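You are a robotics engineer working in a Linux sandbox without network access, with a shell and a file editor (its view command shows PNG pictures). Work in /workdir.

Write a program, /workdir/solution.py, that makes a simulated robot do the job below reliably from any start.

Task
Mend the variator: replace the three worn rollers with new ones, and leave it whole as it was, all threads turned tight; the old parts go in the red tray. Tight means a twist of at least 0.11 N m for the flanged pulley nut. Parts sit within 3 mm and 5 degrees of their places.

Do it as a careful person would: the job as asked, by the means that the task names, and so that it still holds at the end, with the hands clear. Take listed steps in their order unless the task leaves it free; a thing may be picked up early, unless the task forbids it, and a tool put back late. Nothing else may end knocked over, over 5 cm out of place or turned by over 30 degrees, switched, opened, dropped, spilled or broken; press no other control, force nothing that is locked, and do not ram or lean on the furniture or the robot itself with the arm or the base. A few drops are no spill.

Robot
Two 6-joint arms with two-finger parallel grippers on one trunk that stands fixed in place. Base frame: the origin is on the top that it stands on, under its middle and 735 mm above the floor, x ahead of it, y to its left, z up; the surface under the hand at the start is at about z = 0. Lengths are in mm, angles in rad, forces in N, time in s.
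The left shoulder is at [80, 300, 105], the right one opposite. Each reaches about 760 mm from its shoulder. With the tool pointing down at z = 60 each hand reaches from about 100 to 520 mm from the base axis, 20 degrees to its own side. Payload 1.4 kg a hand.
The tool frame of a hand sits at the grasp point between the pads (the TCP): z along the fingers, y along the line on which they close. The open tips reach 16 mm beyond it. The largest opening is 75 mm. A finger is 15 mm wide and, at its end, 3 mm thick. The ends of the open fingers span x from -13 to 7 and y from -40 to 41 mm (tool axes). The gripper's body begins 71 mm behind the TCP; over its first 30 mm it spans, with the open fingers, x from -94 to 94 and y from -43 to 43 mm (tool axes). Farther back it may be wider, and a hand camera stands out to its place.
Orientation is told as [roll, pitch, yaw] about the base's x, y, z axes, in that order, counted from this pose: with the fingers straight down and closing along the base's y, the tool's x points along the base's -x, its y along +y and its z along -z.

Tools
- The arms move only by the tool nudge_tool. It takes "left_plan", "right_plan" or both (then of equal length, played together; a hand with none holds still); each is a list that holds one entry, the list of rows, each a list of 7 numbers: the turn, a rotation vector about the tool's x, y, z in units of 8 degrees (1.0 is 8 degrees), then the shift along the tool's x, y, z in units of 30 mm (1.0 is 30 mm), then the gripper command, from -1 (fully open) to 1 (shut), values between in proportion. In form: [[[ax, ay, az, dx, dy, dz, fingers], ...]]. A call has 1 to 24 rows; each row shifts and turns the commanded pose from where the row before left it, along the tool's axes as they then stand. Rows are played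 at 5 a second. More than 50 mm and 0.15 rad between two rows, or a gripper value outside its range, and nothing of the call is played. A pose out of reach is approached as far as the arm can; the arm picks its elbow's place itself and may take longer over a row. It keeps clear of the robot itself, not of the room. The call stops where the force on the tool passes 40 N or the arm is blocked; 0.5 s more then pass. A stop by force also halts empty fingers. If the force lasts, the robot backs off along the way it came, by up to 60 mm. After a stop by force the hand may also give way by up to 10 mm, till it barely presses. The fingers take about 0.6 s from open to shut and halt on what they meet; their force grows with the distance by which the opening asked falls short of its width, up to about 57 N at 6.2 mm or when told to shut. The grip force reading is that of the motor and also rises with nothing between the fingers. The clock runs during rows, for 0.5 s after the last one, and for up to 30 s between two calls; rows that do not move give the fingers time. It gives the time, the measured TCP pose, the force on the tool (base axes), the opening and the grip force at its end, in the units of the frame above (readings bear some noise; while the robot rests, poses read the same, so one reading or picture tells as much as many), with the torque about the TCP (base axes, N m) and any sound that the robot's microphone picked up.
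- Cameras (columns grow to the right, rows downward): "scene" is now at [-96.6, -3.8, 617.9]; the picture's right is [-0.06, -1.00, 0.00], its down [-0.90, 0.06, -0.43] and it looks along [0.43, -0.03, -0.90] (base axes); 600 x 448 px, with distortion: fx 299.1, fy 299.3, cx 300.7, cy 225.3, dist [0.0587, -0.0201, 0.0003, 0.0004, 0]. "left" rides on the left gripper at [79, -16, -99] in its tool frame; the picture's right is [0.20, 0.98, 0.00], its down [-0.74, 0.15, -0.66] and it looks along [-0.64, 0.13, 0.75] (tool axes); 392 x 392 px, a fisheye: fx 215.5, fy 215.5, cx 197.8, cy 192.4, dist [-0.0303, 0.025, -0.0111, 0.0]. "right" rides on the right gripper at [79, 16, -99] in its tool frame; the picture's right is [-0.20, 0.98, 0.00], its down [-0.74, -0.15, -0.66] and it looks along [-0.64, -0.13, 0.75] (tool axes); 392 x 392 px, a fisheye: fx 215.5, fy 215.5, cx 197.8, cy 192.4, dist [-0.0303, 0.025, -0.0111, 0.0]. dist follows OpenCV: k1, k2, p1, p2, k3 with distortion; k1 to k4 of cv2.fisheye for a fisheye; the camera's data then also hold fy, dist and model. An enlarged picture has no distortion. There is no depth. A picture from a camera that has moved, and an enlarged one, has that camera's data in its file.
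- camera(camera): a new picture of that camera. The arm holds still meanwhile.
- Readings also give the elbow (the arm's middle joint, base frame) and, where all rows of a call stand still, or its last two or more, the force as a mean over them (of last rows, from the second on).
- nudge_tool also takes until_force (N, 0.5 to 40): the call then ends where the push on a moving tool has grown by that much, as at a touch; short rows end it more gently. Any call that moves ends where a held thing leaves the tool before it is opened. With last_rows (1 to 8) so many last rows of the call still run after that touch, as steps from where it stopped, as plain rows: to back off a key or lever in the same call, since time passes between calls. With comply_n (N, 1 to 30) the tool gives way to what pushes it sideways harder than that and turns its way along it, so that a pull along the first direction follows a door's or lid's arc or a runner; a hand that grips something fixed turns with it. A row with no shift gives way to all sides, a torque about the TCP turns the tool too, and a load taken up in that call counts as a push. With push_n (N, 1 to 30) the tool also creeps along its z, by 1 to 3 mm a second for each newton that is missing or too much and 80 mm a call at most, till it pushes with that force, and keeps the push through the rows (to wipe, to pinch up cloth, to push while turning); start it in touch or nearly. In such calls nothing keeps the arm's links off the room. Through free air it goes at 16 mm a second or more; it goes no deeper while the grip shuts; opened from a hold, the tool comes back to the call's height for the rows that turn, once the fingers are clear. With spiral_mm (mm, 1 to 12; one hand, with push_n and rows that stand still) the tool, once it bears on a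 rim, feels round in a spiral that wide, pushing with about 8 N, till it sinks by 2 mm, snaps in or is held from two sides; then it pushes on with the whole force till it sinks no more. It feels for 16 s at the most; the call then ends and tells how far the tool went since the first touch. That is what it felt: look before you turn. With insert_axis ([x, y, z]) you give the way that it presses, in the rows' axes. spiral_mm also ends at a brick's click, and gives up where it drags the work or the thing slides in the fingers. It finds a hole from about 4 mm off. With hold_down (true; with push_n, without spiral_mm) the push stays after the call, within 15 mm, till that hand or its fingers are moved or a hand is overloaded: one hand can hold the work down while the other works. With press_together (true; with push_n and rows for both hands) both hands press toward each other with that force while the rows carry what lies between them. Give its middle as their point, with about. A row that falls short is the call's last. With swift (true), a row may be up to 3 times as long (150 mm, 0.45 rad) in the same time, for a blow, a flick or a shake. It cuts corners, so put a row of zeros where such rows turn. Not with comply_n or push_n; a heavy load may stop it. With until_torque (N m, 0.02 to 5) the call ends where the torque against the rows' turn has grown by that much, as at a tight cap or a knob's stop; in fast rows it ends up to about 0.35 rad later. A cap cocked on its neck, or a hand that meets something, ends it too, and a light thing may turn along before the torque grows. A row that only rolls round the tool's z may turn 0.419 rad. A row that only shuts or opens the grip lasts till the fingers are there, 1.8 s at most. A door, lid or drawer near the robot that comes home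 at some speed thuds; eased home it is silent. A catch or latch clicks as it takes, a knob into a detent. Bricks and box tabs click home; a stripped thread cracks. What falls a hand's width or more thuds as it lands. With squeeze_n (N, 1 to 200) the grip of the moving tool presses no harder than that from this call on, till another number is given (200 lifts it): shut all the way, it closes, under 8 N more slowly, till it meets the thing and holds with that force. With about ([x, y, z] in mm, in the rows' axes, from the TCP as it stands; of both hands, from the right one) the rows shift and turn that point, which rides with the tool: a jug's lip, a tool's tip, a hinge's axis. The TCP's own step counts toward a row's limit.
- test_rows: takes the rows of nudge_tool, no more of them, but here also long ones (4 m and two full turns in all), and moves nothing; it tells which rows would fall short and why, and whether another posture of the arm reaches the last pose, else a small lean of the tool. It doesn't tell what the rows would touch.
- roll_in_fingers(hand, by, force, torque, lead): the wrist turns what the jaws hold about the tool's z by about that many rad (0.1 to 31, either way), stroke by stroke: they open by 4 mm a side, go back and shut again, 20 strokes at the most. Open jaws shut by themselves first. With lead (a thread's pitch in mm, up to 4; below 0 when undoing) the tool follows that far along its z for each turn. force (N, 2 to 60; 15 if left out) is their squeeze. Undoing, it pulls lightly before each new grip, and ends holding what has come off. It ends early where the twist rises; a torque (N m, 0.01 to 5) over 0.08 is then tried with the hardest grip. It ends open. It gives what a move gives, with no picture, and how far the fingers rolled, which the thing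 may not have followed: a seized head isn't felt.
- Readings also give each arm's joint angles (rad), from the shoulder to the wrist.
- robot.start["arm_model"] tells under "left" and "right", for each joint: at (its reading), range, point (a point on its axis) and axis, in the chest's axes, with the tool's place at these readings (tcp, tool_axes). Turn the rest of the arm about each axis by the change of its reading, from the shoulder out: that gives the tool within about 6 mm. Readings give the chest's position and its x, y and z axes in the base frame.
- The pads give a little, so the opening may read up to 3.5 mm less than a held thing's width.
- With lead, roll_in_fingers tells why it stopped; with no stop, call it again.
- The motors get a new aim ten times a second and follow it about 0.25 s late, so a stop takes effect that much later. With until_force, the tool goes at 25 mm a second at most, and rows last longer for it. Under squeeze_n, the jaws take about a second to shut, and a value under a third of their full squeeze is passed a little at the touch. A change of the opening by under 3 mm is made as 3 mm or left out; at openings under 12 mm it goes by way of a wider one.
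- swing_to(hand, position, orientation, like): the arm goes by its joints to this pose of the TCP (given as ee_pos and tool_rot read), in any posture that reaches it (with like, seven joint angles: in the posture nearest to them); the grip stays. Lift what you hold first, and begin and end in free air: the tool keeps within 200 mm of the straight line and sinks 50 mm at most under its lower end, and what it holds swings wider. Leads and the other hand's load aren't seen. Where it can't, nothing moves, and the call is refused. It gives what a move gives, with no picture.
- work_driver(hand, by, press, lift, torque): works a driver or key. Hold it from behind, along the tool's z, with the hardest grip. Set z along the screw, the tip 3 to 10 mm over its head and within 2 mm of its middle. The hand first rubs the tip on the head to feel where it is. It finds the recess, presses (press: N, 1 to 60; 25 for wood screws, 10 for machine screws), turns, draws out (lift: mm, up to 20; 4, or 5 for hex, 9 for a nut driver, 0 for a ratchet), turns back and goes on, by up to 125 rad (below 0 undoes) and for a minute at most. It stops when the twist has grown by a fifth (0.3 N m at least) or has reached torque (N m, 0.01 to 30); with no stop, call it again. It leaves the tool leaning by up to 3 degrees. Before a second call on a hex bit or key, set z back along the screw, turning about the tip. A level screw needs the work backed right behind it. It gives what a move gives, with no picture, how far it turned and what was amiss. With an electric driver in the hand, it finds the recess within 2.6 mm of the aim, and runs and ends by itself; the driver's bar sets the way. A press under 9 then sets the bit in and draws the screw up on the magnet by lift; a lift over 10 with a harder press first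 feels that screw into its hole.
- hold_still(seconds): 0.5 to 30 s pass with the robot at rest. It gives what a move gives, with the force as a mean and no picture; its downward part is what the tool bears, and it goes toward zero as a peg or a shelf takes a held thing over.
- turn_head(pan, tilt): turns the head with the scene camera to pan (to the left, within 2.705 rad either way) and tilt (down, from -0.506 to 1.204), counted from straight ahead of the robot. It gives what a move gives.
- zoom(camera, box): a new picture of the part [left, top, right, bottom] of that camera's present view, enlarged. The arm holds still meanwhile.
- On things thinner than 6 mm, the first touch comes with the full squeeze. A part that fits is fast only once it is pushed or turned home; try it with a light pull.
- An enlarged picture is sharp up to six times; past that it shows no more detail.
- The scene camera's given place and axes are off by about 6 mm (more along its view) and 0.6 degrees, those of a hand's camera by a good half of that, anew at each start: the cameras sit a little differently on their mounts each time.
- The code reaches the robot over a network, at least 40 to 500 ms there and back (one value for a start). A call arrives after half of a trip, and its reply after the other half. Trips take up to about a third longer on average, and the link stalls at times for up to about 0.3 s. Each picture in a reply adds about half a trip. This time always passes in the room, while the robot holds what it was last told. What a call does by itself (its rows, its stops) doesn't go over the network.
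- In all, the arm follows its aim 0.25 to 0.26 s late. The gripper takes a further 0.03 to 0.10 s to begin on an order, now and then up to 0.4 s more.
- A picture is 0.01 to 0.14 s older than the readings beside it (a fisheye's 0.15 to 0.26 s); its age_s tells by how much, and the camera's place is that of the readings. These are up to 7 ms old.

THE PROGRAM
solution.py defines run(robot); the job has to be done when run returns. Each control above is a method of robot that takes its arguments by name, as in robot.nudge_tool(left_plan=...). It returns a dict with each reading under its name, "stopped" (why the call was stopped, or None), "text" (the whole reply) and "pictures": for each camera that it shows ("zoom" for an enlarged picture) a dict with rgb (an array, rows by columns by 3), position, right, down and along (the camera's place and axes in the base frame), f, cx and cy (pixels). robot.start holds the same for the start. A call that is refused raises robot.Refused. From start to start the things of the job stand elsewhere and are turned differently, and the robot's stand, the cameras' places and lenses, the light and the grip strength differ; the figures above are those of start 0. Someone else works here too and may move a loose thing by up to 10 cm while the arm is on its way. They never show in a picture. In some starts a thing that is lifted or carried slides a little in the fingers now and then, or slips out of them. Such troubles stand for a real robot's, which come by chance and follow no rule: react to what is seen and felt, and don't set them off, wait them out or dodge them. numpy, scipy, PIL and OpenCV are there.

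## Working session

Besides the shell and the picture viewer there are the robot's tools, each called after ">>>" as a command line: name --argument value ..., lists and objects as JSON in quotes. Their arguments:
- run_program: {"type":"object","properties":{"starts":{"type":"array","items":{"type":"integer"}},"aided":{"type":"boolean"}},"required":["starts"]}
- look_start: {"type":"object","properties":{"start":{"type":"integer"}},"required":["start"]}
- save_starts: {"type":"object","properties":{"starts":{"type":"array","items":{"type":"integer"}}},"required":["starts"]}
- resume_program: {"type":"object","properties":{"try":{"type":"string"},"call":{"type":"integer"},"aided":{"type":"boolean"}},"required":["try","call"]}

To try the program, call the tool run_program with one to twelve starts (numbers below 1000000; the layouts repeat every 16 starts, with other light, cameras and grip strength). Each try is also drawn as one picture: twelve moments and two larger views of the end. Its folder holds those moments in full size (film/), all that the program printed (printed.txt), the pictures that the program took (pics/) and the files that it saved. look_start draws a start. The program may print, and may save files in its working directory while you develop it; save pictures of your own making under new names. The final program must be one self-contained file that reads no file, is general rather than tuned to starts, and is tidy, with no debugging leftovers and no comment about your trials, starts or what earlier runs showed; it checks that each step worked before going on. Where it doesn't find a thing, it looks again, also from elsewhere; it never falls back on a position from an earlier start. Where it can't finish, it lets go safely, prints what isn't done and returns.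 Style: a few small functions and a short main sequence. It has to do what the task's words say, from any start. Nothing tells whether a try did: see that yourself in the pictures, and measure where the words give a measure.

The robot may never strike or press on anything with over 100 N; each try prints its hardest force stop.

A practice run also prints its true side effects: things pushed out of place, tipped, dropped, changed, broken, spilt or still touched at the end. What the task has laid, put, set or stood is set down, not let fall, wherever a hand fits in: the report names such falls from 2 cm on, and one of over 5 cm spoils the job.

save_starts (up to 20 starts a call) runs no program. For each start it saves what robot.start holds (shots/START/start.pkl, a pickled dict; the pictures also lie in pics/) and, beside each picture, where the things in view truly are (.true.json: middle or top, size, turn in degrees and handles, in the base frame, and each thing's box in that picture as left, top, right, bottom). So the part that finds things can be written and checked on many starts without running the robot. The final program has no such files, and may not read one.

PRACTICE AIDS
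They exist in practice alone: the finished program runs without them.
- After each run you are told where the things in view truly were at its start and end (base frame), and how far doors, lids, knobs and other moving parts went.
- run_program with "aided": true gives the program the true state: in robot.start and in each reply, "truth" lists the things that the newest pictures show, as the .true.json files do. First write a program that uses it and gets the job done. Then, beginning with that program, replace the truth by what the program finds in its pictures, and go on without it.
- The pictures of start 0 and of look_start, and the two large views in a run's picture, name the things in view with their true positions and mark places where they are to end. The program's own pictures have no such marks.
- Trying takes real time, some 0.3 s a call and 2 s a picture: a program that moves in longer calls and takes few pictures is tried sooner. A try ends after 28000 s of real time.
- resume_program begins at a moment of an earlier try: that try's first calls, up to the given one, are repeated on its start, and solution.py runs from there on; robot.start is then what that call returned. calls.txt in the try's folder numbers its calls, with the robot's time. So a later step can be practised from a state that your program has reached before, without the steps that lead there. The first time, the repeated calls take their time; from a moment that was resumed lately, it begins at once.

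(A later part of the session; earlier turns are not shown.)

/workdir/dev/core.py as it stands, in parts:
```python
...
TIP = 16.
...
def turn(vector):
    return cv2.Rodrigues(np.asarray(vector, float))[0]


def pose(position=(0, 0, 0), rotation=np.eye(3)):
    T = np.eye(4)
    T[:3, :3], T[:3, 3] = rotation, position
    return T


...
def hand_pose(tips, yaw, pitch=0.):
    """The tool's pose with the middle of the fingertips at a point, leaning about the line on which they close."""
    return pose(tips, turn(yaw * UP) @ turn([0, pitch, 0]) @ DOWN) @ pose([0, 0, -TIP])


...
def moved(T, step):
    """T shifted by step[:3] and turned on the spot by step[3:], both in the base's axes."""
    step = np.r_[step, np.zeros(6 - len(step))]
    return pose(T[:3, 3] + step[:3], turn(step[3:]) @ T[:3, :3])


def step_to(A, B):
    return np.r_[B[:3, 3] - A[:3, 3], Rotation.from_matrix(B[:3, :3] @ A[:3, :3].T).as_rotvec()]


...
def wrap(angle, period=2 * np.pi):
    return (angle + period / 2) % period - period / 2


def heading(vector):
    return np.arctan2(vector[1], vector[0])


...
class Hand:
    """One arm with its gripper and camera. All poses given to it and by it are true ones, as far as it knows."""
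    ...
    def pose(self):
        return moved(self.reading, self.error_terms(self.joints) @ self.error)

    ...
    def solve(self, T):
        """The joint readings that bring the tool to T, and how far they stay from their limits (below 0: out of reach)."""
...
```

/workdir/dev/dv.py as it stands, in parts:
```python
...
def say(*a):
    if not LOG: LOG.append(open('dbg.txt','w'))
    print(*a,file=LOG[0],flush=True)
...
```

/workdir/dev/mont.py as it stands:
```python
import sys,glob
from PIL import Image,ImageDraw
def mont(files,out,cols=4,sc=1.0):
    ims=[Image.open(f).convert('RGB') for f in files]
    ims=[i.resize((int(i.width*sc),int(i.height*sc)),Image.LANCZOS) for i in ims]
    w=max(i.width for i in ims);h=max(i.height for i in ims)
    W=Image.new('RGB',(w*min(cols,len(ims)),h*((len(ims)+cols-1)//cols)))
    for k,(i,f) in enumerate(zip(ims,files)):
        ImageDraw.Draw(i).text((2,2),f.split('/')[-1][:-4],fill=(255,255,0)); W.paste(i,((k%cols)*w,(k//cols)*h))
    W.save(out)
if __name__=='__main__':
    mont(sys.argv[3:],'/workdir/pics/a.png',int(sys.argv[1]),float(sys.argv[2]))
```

>>> run_program --starts '[9]' --aided true

```text
start 9: the program ran to its end; ended at 32 s after 125 calls; force stops 0; side effects: none; picture: runs/010_start9/film.png
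truly, at the start (base frame, mm): finned sheave middle [225.0, 30.0, 33.0], turned -90.0 degrees; sliding sheave middle [225.0, 30.0, 67.0], turned -90.0 degrees; green roller middle [320.0, 115.0, 10.0], turned 18.0 degrees; green roller middle [253.0, 269.0, 8.0], turned 23.0 degrees; green roller middle [75.0, 16.0, 10.0], turned -168.0 degrees; dark ramp plate middle [224.0, 30.0, 89.0], turned -90.0 degrees; flanged pulley nut middle [225.0, 30.0, 108.0], turned -90.0 degrees; red tray top [281.0, -165.0, 4.0], turned -117.0 degrees; new spark plug middle [310.0, 310.0, 39.0], turned -90.0 degrees; red plug boot middle [312.0, 360.0, 40.0], turned 0.0 degrees; tall head nut middle [320.0, 410.0, 32.0], turned -90.0 degrees; thick head washer middle [235.0, 310.0, 27.0], turned -90.0 degrees; tall head nut middle [275.0, 410.0, 32.0], turned -90.0 degrees; thick head washer middle [235.0, 360.0, 27.0], turned -90.0 degrees; tall head nut middle [320.0, 460.0, 32.0], turned -90.0 degrees; wooden peg board middle [250.0, 385.0, 15.0], turned -90.0 degrees
truly, at the end (base frame, mm): finned sheave middle [225.0, 30.0, 33.0], turned -90.0 degrees; sliding sheave middle [225.0, 30.0, 67.0], turned -90.0 degrees; green roller middle [320.0, 115.0, 10.0], turned 18.0 degrees; green roller middle [253.0, 269.0, 8.0], turned 23.0 degrees; green roller middle [75.0, 16.0, 10.0], turned -168.0 degrees; dark ramp plate middle [224.0, 30.0, 89.0], turned -90.0 degrees; flanged pulley nut middle [225.0, 30.0, 108.0], turned -90.0 degrees; red tray top [281.0, -165.0, 4.0], turned -117.0 degrees; new spark plug middle [310.0, 310.0, 39.0], turned -90.0 degrees; red plug boot middle [312.0, 360.0, 40.0], turned 0.0 degrees; tall head nut middle [320.0, 410.0, 32.0], turned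 -90.0 degrees; thick head washer middle [235.0, 310.0, 27.0], turned -90.0 degrees; tall head nut middle [275.0, 410.0, 32.0], turned -90.0 degrees; thick head washer middle [235.0, 360.0, 27.0], turned -90.0 degrees; tall head nut middle [320.0, 460.0, 32.0], turned -90.0 degrees; wooden peg board middle [250.0, 385.0, 15.0], turned -90.0 degrees
```

```bash
cd /workdir; cat runs/010_start9/dbg.txt | cut -c1-900
```

```text
NEW 1 130 {'stopped': None, 'every row is in reach': '', 'truth': [{'name': 'finned sheave', 'centre': [225.0, 30.0, 33.0], 'size': [115.0, 115.0, 23.0], 'yaw': -90.0, 'tilt': 0, 'foot_top_z': [21.0, 44.0]}, {'name': 'sliding sheave', 'centre': [225.0, 30.0, 67.0], 'size': [115.0, 115.0, 45.0], 'yaw': -90.0, 'tilt': 0, 'foot_top_z': [44.0, 89.0]}, {'name': 'green roller', 'centre': [320.0, 115.0, 10.0], 'size': [20.0, 15.0, 20.0], 'yaw': 18.0, 'tilt': 0, 'foot_top_z': [0.0, 20.0]}, {'name': 'green roller', 'centre': [253.0, 269.0, 8.0], 'size': [20.0, 15.0, 20.0], 'yaw': 23.0, 'tilt': 90, 'foot_top_z': [0.0, 15.0]}, {'name': 'green roller', 'centre': [75.0, 16.0, 10.0], 'size': [20.0, 15.0, 20.0], 'yaw': -168.0, 'tilt': 0, 'foot_top_z': [0.0, 20.0]}, {'name': 'dark ramp plate', 'centre': [224.0, 30.0, 89.0], 'size': [95.0, 95.0, 24.0], 'yaw': -90.0, 'tilt': 0, 'foot_top_z': [77.0, 101.0]
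NEW 2 100 {'stopped': None, 'left hand would fall short': "row 3 (row 3: the arm would meet the robot's body; short by 25.0 mm and 0.0 rad; no clear posture reaches the last pose from here; it does with the tool turned by [-0.262, 0.0, 0.0] rad about the base axes)", 'truth': [{'name': 'finned sheave', 'centre': [225.0, 30.0, 33.0], 'size': [115.0, 115.0, 23.0], 'yaw': -90.0, 'tilt': 0, 'foot_top_z': [21.0, 44.0]}, {'name': 'sliding sheave', 'centre': [225.0, 30.0, 67.0], 'size': [115.0, 115.0, 45.0], 'yaw': -90.0, 'tilt': 0, 'foot_top_z': [44.0, 89.0]}, {'name': 'green roller', 'centre': [320.0, 115.0, 10.0], 'size': [20.0, 15.0, 20.0], 'yaw': 18.0, 'tilt': 0, 'foot_top_z': [0.0, 20.0]}, {'name': 'green roller', 'centre': [253.0, 269.0, 8.0], 'size': [20.0, 15.0, 20.0], 'yaw': 23.0, 'tilt': 90, 'foot_top_z': [0.0, 15.0]}, {'name': 'green roller', 'centre': [75.0, 16.0, 10.0], 'size': [2
NEW 3 70 {'stopped': None, 'left hand would fall short': "row 2, 3 (row 2: the arm would meet the robot's body; short by 10.0 mm and 0.0 rad; no clear posture reaches the last pose from here; it does with the tool turned by [0.0, 0.262, 0.0] rad about the base axes)", 'truth': [{'name': 'finned sheave', 'centre': [225.0, 30.0, 33.0], 'size': [115.0, 115.0, 23.0], 'yaw': -90.0, 'tilt': 0, 'foot_top_z': [21.0, 44.0]}, {'name': 'sliding sheave', 'centre': [225.0, 30.0, 67.0], 'size': [115.0, 115.0, 45.0], 'yaw': -90.0, 'tilt': 0, 'foot_top_z': [44.0, 89.0]}, {'name': 'green roller', 'centre': [320.0, 115.0, 10.0], 'size': [20.0, 15.0, 20.0], 'yaw': 18.0, 'tilt': 0, 'foot_top_z': [0.0, 20.0]}, {'name': 'green roller', 'centre': [253.0, 269.0, 8.0], 'size': [20.0, 15.0, 20.0], 'yaw': 23.0, 'tilt': 90, 'foot_top_z': [0.0, 15.0]}, {'name': 'green roller', 'centre': [75.0, 16.0, 10.0], 'size': [
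NEW 4 50 {'stopped': None, 'left hand would fall short': "row 2, 3 (row 2: the arm would meet the robot's body; short by 29.0 mm and 0.0 rad; no clear posture reaches the last pose from here)", 'truth': [{'name': 'finned sheave', 'centre': [225.0, 30.0, 33.0], 'size': [115.0, 115.0, 23.0], 'yaw': -90.0, 'tilt': 0, 'foot_top_z': [21.0, 44.0]}, {'name': 'sliding sheave', 'centre': [225.0, 30.0, 67.0], 'size': [115.0, 115.0, 45.0], 'yaw': -90.0, 'tilt': 0, 'foot_top_z': [44.0, 89.0]}, {'name': 'green roller', 'centre': [320.0, 115.0, 10.0], 'size': [20.0, 15.0, 20.0], 'yaw': 18.0, 'tilt': 0, 'foot_top_z': [0.0, 20.0]}, {'name': 'green roller', 'centre': [253.0, 269.0, 8.0], 'size': [20.0, 15.0, 20.0], 'yaw': 23.0, 'tilt': 90, 'foot_top_z': [0.0, 15.0]}, {'name': 'green roller', 'centre': [75.0, 16.0, 10.0], 'size': [20.0, 15.0, 20.0], 'yaw': -168.0, 'tilt': 0, 'foot_top_z': [0.0, 20.0]}, {'
mast yaw0 130:ok/0.60 120:ok/0.60 110:ok/0.60 100:X/0.60 90:X/0.61 80:X/0.61 70:X/0.61 60:X/0.61 50:X/0.61 40:X/0.57 30:X/0.54
NEW 5 90 {'stopped': None, 'left hand would fall short': "row 3 (row 3: the arm would meet the robot's body; short by 37.0 mm and 0.0 rad; no clear posture reaches the last pose from here)", 'truth': [{'name': 'finned sheave', 'centre': [225.0, 30.0, 33.0], 'size': [115.0, 115.0, 23.0], 'yaw': -90.0, 'tilt': 0, 'foot_top_z': [21.0, 44.0]}, {'name': 'sliding sheave', 'centre': [225.0, 30.0, 67.0], 'size': [115.0, 115.0, 45.0], 'yaw': -90.0, 'tilt': 0, 'foot_top_z': [44.0, 89.0]}, {'name': 'green roller', 'centre': [320.0, 115.0, 10.0], 'size': [20.0, 15.0, 20.0], 'yaw': 18.0, 'tilt': 0, 'foot_top_z': [0.0, 20.0]}, {'name': 'green roller', 'centre': [253.0, 269.0, 8.0], 'size': [20.0, 15.0, 20.0], 'yaw': 23.0, 'tilt': 90, 'foot_top_z': [0.0, 15.0]}, {'name': 'green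 roller', 'centre': [75.0, 16.0, 10.0], 'size': [20.0, 15.0, 20.0], 'yaw': -168.0, 'tilt': 0, 'foot_top_z': [0.0, 20.0]}, {'nam
mast yaw-90 130:ok/0.57 120:ok/0.57 110:ok/0.57 100:X/0.57 90:X/0.57 80:X/0.57 70:X/0.58 60:X/0.58 50:X/0.58 40:X/0.57 30:X/0.57
NEW 6 130 {'stopped': None, 'left hand would fall short': 'row 1, 2, 3 (row 1: joint 6 at its end (1 is at the shoulder); short by 114.0 mm and 1.361 rad; another posture of the arm reaches the last pose)', 'truth': [{'name': 'finned sheave', 'centre': [225.0, 30.0, 33.0], 'size': [115.0, 115.0, 23.0], 'yaw': -90.0, 'tilt': 0, 'foot_top_z': [21.0, 44.0]}, {'name': 'sliding sheave', 'centre': [225.0, 30.0, 67.0], 'size': [115.0, 115.0, 45.0], 'yaw': -90.0, 'tilt': 0, 'foot_top_z': [44.0, 89.0]}, {'name': 'green roller', 'centre': [320.0, 115.0, 10.0], 'size': [20.0, 15.0, 20.0], 'yaw': 18.0, 'tilt': 0, 'foot_top_z': [0.0, 20.0]}, {'name': 'green roller', 'centre': [253.0, 269.0, 8.0], 'size': [20.0, 15.0, 20.0], 'yaw': 23.0, 'tilt': 90, 'foot_top_z': [0.0, 15.0]}, {'name': 'green roller', 'centre': [75.0, 16.0, 10.0], 'size': [20.0, 15.0, 20.0], 'yaw': -168.0, 'tilt': 0, 'foot_top_z': [0.
NEW 7 120 {'stopped': None, 'left hand would fall short': 'row 1, 2, 3 (row 1: joint 6 at its end (1 is at the shoulder); short by 114.0 mm and 1.361 rad; no clear posture reaches the last pose from here; it does with the tool turned by [-0.192, 0.192, 0.0] rad about the base axes)', 'truth': [{'name': 'finned sheave', 'centre': [225.0, 30.0, 33.0], 'size': [115.0, 115.0, 23.0], 'yaw': -90.0, 'tilt': 0, 'foot_top_z': [21.0, 44.0]}, {'name': 'sliding sheave', 'centre': [225.0, 30.0, 67.0], 'size': [115.0, 115.0, 45.0], 'yaw': -90.0, 'tilt': 0, 'foot_top_z': [44.0, 89.0]}, {'name': 'green roller', 'centre': [320.0, 115.0, 10.0], 'size':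 [20.0, 15.0, 20.0], 'yaw': 18.0, 'tilt': 0, 'foot_top_z': [0.0, 20.0]}, {'name': 'green roller', 'centre': [253.0, 269.0, 8.0], 'size': [20.0, 15.0, 20.0], 'yaw': 23.0, 'tilt': 90, 'foot_top_z': [0.0, 15.0]}, {'name': 'green roller', 'centre': [75.0, 16.0, 
NEW 8 60 {'stopped': None, 'left hand would fall short': 'row 1, 2, 3 (row 1: joint 6 at its end (1 is at the shoulder); short by 114.0 mm and 1.361 rad; no clear posture reaches the last pose from here)', 'truth': [{'name': 'finned sheave', 'centre': [225.0, 30.0, 33.0], 'size': [115.0, 115.0, 23.0], 'yaw': -90.0, 'tilt': 0, 'foot_top_z': [21.0, 44.0]}, {'name': 'sliding sheave', 'centre': [225.0, 30.0, 67.0], 'size': [115.0, 115.0, 45.0], 'yaw': -90.0, 'tilt': 0, 'foot_top_z': [44.0, 89.0]}, {'name': 'green roller', 'centre': [320.0, 115.0, 10.0], 'size': [20.0, 15.0, 20.0], 'yaw': 18.0, 'tilt': 0, 'foot_top_z': [0.0, 20.0]}, {'name': 'green roller', 'centre': [253.0, 269.0, 8.0], 'size': [20.0, 15.0, 20.0], 'yaw': 23.0, 'tilt': 90, 'foot_top_z': [0.0, 15.0]}, {'name': 'green roller', 'centre': [75.0, 16.0, 10.0], 'size': [20.0, 15.0, 20.0], 'yaw': -168.0, 'tilt': 0, 'foot_top_z': [0.0
mast yaw-180 130:X/0.40 120:X/0.43 110:X/0.47 100:X/0.50 90:X/0.54 80:X/0.57 70:X/0.61 60:X/0.61 50:X/0.61 40:X/0.61 30:X/0.61
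mast yaw-45 130:ok/0.57 120:ok/0.58 110:ok/0.58 100:ok/0.58 90:X/0.58 80:X/0.58 70:X/0.59 60:X/0.59 50:X/0.59 40:X/0.59 30:X/0.59
base yaw-50 p0 170:ok/0.56 158:ok/0.55 146:X/0.54 134:X/0.52 122:X/0.50 110:X/0.48 98:X/0.45 86:X/0.42 74:X/0.38
NEW 9 170 {'stopped': None, 'left hand would fall short': 'row 1 (row 1: joint 4 at its end (1 is at the shoulder); short by 38.0 mm and 0.14 rad; another posture of the arm reaches the last pose)', 'truth': [{'name': 'finned sheave', 'centre': [225.0, 30.0, 33.0], 'size': [115.0, 115.0, 23.0], 'yaw': -90.0, 'tilt': 0, 'foot_top_z': [21.0, 44.0]}, {'name': 'sliding sheave', 'centre': [225.0, 30.0, 67.0], 'size': [115.0, 115.0, 45.0], 'yaw': -90.0, 'tilt': 0, 'foot_top_z': [44.0, 89.0]}, {'name': 'green roller', 'centre': [320.0, 115.0, 10.0], 'size': [20.0, 15.0, 20.0], 'yaw': 18.0, 'tilt': 0, 'foot_top_z': [0.0, 20.0]}, {'name': 'green roller', 'centre': [253.0, 269.0, 8.0], 'size': [20.0, 15.0, 20.0], 'yaw': 23.0, 'tilt': 90, 'foot_top_z': [0.0, 15.0]}, {'name': 'green roller', 'centre': [75.0, 16.0, 10.0], 'size': [20.0, 15.0, 20.0], 'yaw': -168.0, 'tilt': 0, 'foot_top_z': [0.0, 20.0]
NEW 10 98 {'stopped': None, 'left hand would fall short': 'row 1, 3 (row 1: joint 4 at its end (1 is at the shoulder); short by 38.0 mm and 0.14 rad; no clear posture reaches the last pose from here)', 'truth': [{'name': 'finned sheave', 'centre': [225.0, 30.0, 33.0], 'size': [115.0, 115.0, 23.0], 'yaw': -90.0, 'tilt': 0, 'foot_top_z': [21.0, 44.0]}, {'name': 'sliding sheave', 'centre': [225.0, 30.0, 67.0], 'size': [115.0, 115.0, 45.0], 'yaw': -90.0, 'tilt': 0, 'foot_top_z': [44.0, 89.0]}, {'name': 'green roller', 'centre': [320.0, 115.0, 10.0], 'size': [20.0, 15.0, 20.0], 'yaw': 18.0, 'tilt': 0, 'foot_top_z': [0.0, 20.0]}, {'name': 'green roller',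 'centre': [253.0, 269.0, 8.0], 'size': [20.0, 15.0, 20.0], 'yaw': 23.0, 'tilt': 90, 'foot_top_z': [0.0, 15.0]}, {'name': 'green roller', 'centre': [75.0, 16.0, 10.0], 'size': [20.0, 15.0, 20.0], 'yaw': -168.0, 'tilt': 0, 'foot_top_z': [0.0, 20
base yaw-50 p20 170:X/0.33 158:X/0.34 146:X/0.35 134:X/0.36 122:X/0.36 110:X/0.36 98:X/0.36 86:X/0.36 74:X/0.35
base yaw-50 p-20 170:X/0.47 158:X/0.45 146:X/0.42 134:X/0.40 122:X/0.39 110:X/0.37 98:X/0.36 86:X/0.36 74:X/0.32
base yaw40 p0 170:ok/0.52 158:ok/0.50 146:ok/0.48 134:ok/0.45 122:X/0.42 110:X/0.39 98:X/0.35 86:X/0.31 74:X/0.27
base yaw40 p20 170:ok/0.50 158:ok/0.49 146:ok/0.47 134:ok/0.45 122:X/0.43 110:X/0.40 98:X/0.38 86:X/0.35 74:X/0.32
base yaw40 p-20 170:ok/0.36 158:ok/0.35 146:ok/0.34 134:X/0.32 122:X/0.31 110:X/0.29 98:X/0.25 86:X/0.20 74:X/0.15
base yaw-140 p0 170:ok/0.52 158:ok/0.50 146:ok/0.47 134:X/0.45 122:X/0.42 110:X/0.38 98:X/0.35 86:X/0.31 74:X/0.26
base yaw-140 p20 170:ok/0.50 158:ok/0.48 146:X/0.47 134:X/0.45 122:X/0.42 110:X/0.40 98:X/0.38 86:X/0.35 74:X/0.32
NEW 11 110 {'stopped': None, 'left hand would fall short': 'row 2, 3 (row 2: joint 4 at its end (1 is at the shoulder); short by 8.0 mm and 0.0 rad; no clear posture reaches the last pose from here; it does with the tool turned by [0.384, 0.314, -0.175] rad about the base axes)', 'truth': [{'name': 'finned sheave', 'centre': [225.0, 30.0, 33.0], 'size': [115.0, 115.0, 23.0], 'yaw': -90.0, 'tilt': 0, 'foot_top_z': [21.0, 44.0]}, {'name': 'sliding sheave', 'centre': [225.0, 30.0, 67.0], 'size': [115.0, 115.0, 45.0], 'yaw': -90.0, 'tilt': 0, 'foot_top_z': [44.0, 89.0]}, {'name': 'green roller', 'centre': [320.0, 115.0, 10.0], 'size': [20.0, 15.0, 20.0], 'yaw': 18.0, 'tilt': 0, 'foot_top_z': [0.0, 20.0]}, {'name': 'green roller', 'centre': [253.0, 269.0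, 8.0], 'size': [20.0, 15.0, 20.0], 'yaw': 23.0, 'tilt': 90, 'foot_top_z': [0.0, 15.0]}, {'name': 'green roller', 'centre': [75.0, 16.0, 10.0
base yaw-140 p-20 170:ok/0.36 158:ok/0.35 146:ok/0.33 134:ok/0.32 122:X/0.30 110:X/0.28 98:X/0.25 86:X/0.20 74:X/0.14
```

```bash
cd /workdir
cat > solution.py <<'EOF'
import sys; sys.path.insert(0,'/workdir/dev')
from dv import *
def run(robot):
    H={s:Hand(robot,s) for s in('left','right')}; data=[]
    def test(h,T):
        b=heading(T[:3,3]-h.pivots[0]); 
        mid=pose([250,h.pivots[0][1]*.5,60],h.home[:3,:3]); half=step_to(mid,pose(mid[:3,3],T[:3,:3]))
        way=[h.home,mid,moved(mid,half/2),moved(mid,half),moved(T,[70,0,50]),T@pose([0,0,-40]),T]; steps=[step_to(np.eye(4),np.linalg.inv(a)@b) for a,b in itertools.pairwise(way)]
        rows=[[*map(float,np.r_[s[3:]/np.radians(8),s[:3]/30]),0.2] for s in steps]
        r=robot.test_rows(**{h.side+'_plan':[rows]}); t=r.get(h.side+' hand would fall short','')
        return '6' not in t.split('(')[0],t
    for x,y,z,yaw in ((75,16,10,-168),(84,17,10,18),(65,63,10,146),(123,227,20,109),(160,253,8,-28),(167,210,10,-16)):
      for side,h in H.items():
        if side=='right' and y>100: continue
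        for k in range(4):
          line=[]
          for lean in (-15,0,15):
            o=''
            for pitch in (-40,-25,-12,0,12,25,40):
                T=hand_pose([x,y,z],np.radians(yaw+90*k),np.radians(pitch))@pose([0,0,TIP],turn([np.radians(lean),0,0]))@pose([0,0,-TIP])
                if h.solve(T)[1]<0.03: o+='.'; continue
                ok,t=test(h,T); data.append((side,T,ok,t)); o+='O' if ok else 'x'
            line.append(o)
          say((x,y),side,'ends' if k%2==0 else 'girth',int(np.degrees(wrap(np.radians(yaw+90*k)))),*line)
    pickle.dump(data,open('data.pkl','wb'))
EOF
```

```text
(no output)
```

>>> run_program --starts '[9]' --aided true

```text
start 9: the program ran to its end; ended at 125 s after 494 calls; force stops 0; side effects: none; picture: runs/011_start9/film.png
truly, at the start (base frame, mm): finned sheave middle [225.0, 30.0, 33.0], turned -90.0 degrees; sliding sheave middle [225.0, 30.0, 67.0], turned -90.0 degrees; green roller middle [320.0, 115.0, 10.0], turned 18.0 degrees; green roller middle [253.0, 269.0, 8.0], turned 23.0 degrees; green roller middle [75.0, 16.0, 10.0], turned -168.0 degrees; dark ramp plate middle [224.0, 30.0, 89.0], turned -90.0 degrees; flanged pulley nut middle [225.0, 30.0, 108.0], turned -90.0 degrees; red tray top [281.0, -165.0, 4.0], turned -117.0 degrees; new spark plug middle [310.0, 310.0, 39.0], turned -90.0 degrees; red plug boot middle [312.0, 360.0, 40.0], turned 0.0 degrees; tall head nut middle [320.0, 410.0, 32.0], turned -90.0 degrees; thick head washer middle [235.0, 310.0, 27.0], turned -90.0 degrees; tall head nut middle [275.0, 410.0, 32.0], turned -90.0 degrees; thick head washer middle [235.0, 360.0, 27.0], turned -90.0 degrees; tall head nut middle [320.0, 460.0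, 32.0], turned -90.0 degrees; wooden peg board middle [250.0, 385.0, 15.0], turned -90.0 degrees
truly, at the end (base frame, mm): finned sheave middle [225.0, 30.0, 33.0], turned -90.0 degrees; sliding sheave middle [225.0, 30.0, 67.0], turned -90.0 degrees; green roller middle [320.0, 115.0, 10.0], turned 18.0 degrees; green roller middle [253.0, 269.0, 8.0], turned 23.0 degrees; green roller middle [75.0, 16.0, 10.0], turned -168.0 degrees; dark ramp plate middle [224.0, 30.0, 89.0], turned -90.0 degrees; flanged pulley nut middle [225.0, 30.0, 108.0], turned -90.0 degrees; red tray top [281.0, -165.0, 4.0], turned -117.0 degrees; new spark plug middle [310.0, 310.0, 39.0], turned -90.0 degrees; red plug boot middle [312.0, 360.0, 40.0], turned 0.0 degrees; tall head nut middle [320.0, 410.0, 32.0], turned -90.0 degrees; thick head washer middle [235.0, 310.0, 27.0], turned -90.0 degrees; tall head nut middle [275.0, 410.0, 32.0], turned -90.0 degrees; thick head washer middle [235.0, 360.0, 27.0], turned -90.0 degrees; tall head nut middle [320.0, 460.0, 32.0], turned -90.0 degrees; wooden peg board middle [250.0, 385.0, 15.0], turned -90.0 degrees
```

```bash
cd /workdir; cat runs/011_start9/dbg.txt | cut -c1-200
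```

```text
(75, 16) left ends -168 OOxxxxx OOxxxxx OOxxxxx
(75, 16) left girth -78 xxxxxx. xxxxxx. xxxxxx.
(75, 16) left ends 11 .xOOOOO .xxxOOO xxxxOOO
(75, 16) left girth 102 ....... ....... .......
(75, 16) right ends -168 .xxxxxx .xxxxxx .xxxxxx
(75, 16) right girth -78 ....... ....... .......
(75, 16) right ends 11 xxxxOOO xxxxOOO xxOOOO.
(75, 16) right girth 102 xxxxx.. xxxxx.. xxxxxx.
(84, 17) left ends 18 .OOOOOO .xxOOOO .xxxOOO
(84, 17) left girth 108 ....... ....... .......
(84, 17) left ends -162 OOxxxxx OOxxxxx OOxxxxx
(84, 17) left girth -72 xxxxxx. xxxxxx. xxxxxx.
(84, 17) right ends 18 xOxxOOO xxxxOOO xxOOOO.
(84, 17) right girth 108 xxxxx.. xxxxx.. xxxxxx.
(84, 17) right ends -162 ..xxxxx ..xxxxx ..xxxxx
(84, 17) right girth -72 ....... ....... .......
(65, 63) left ends 145 ....xxx ...xxxx ...xxxx
(65, 63) left girth -123 xOxxxxx OOxxxxx OOxxxx.
(65, 63) left ends -33 xxxxxx. xxxxxxx xxxxxOO
(65, 63) left girth 55 .....OO ......x .......
(65, 63) right ends 145 Oxxx... xxxxxx. xxxxxxx
(65, 63) right girth -123 ....... ....... .......
(65, 63) right ends -33 .....xx ....xxx ...xxxO
(65, 63) right girth 55 xOOOOO. xxxxO.. xxxx...
(123, 227) left ends 108 ....xxx ....xxx .......
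(123, 227) left girth -160 ...xxxx ..xxxxx ..xxxxx
(123, 227) left ends -71 xxxxxxx xxxxxxx xxxxxxx
(123, 227) left girth 19 .xxxOOO .xxxxOO .xxxxxO
(160, 253) left ends -27 xxxxxOO .xxxxOO xxxxxOO
(160, 253) left girth 62 .OxOOOO .xxxxxO .xxxxxx
(160, 253) left ends 152 .....xx ....... .....xx
(160, 253) left girth -117 ..xxxxx .xxxxxx .OOOxxx
(167, 210) left ends -15 xOOOOOO xxOOOOO xxxxOOO
(167, 210) left girth 73 ..OOOOO ..xxxxO ...xxxx
(167, 210) left ends 163 ....... .....xx ....xxx
(167, 210) left girth -105 xxxxxxx xxOOOOO OOOOOOO
```

```bash
cd /workdir; ls runs/009_start0/film | head -20; python3 - <<'EOF'
from PIL import Image
import glob
fs=sorted(glob.glob('/workdir/runs/009_start0/film/*.png')); print(Image.open(fs[0]).size)
EOF
cd runs/009_start0/film; python3 /workdir/dev/mont.py 2 1.3 $(ls *.png | sed -n '3p;6p;10p;11p')
```

```text
00_0s.png
01_20s.png
02_37s.png
03_64s.png
04_86s.png
05_119s.png
06_142s.png
07_181s.png
08_217s.png
09_275s.png
10_324s.png
11_390s.png
(640, 400)
```

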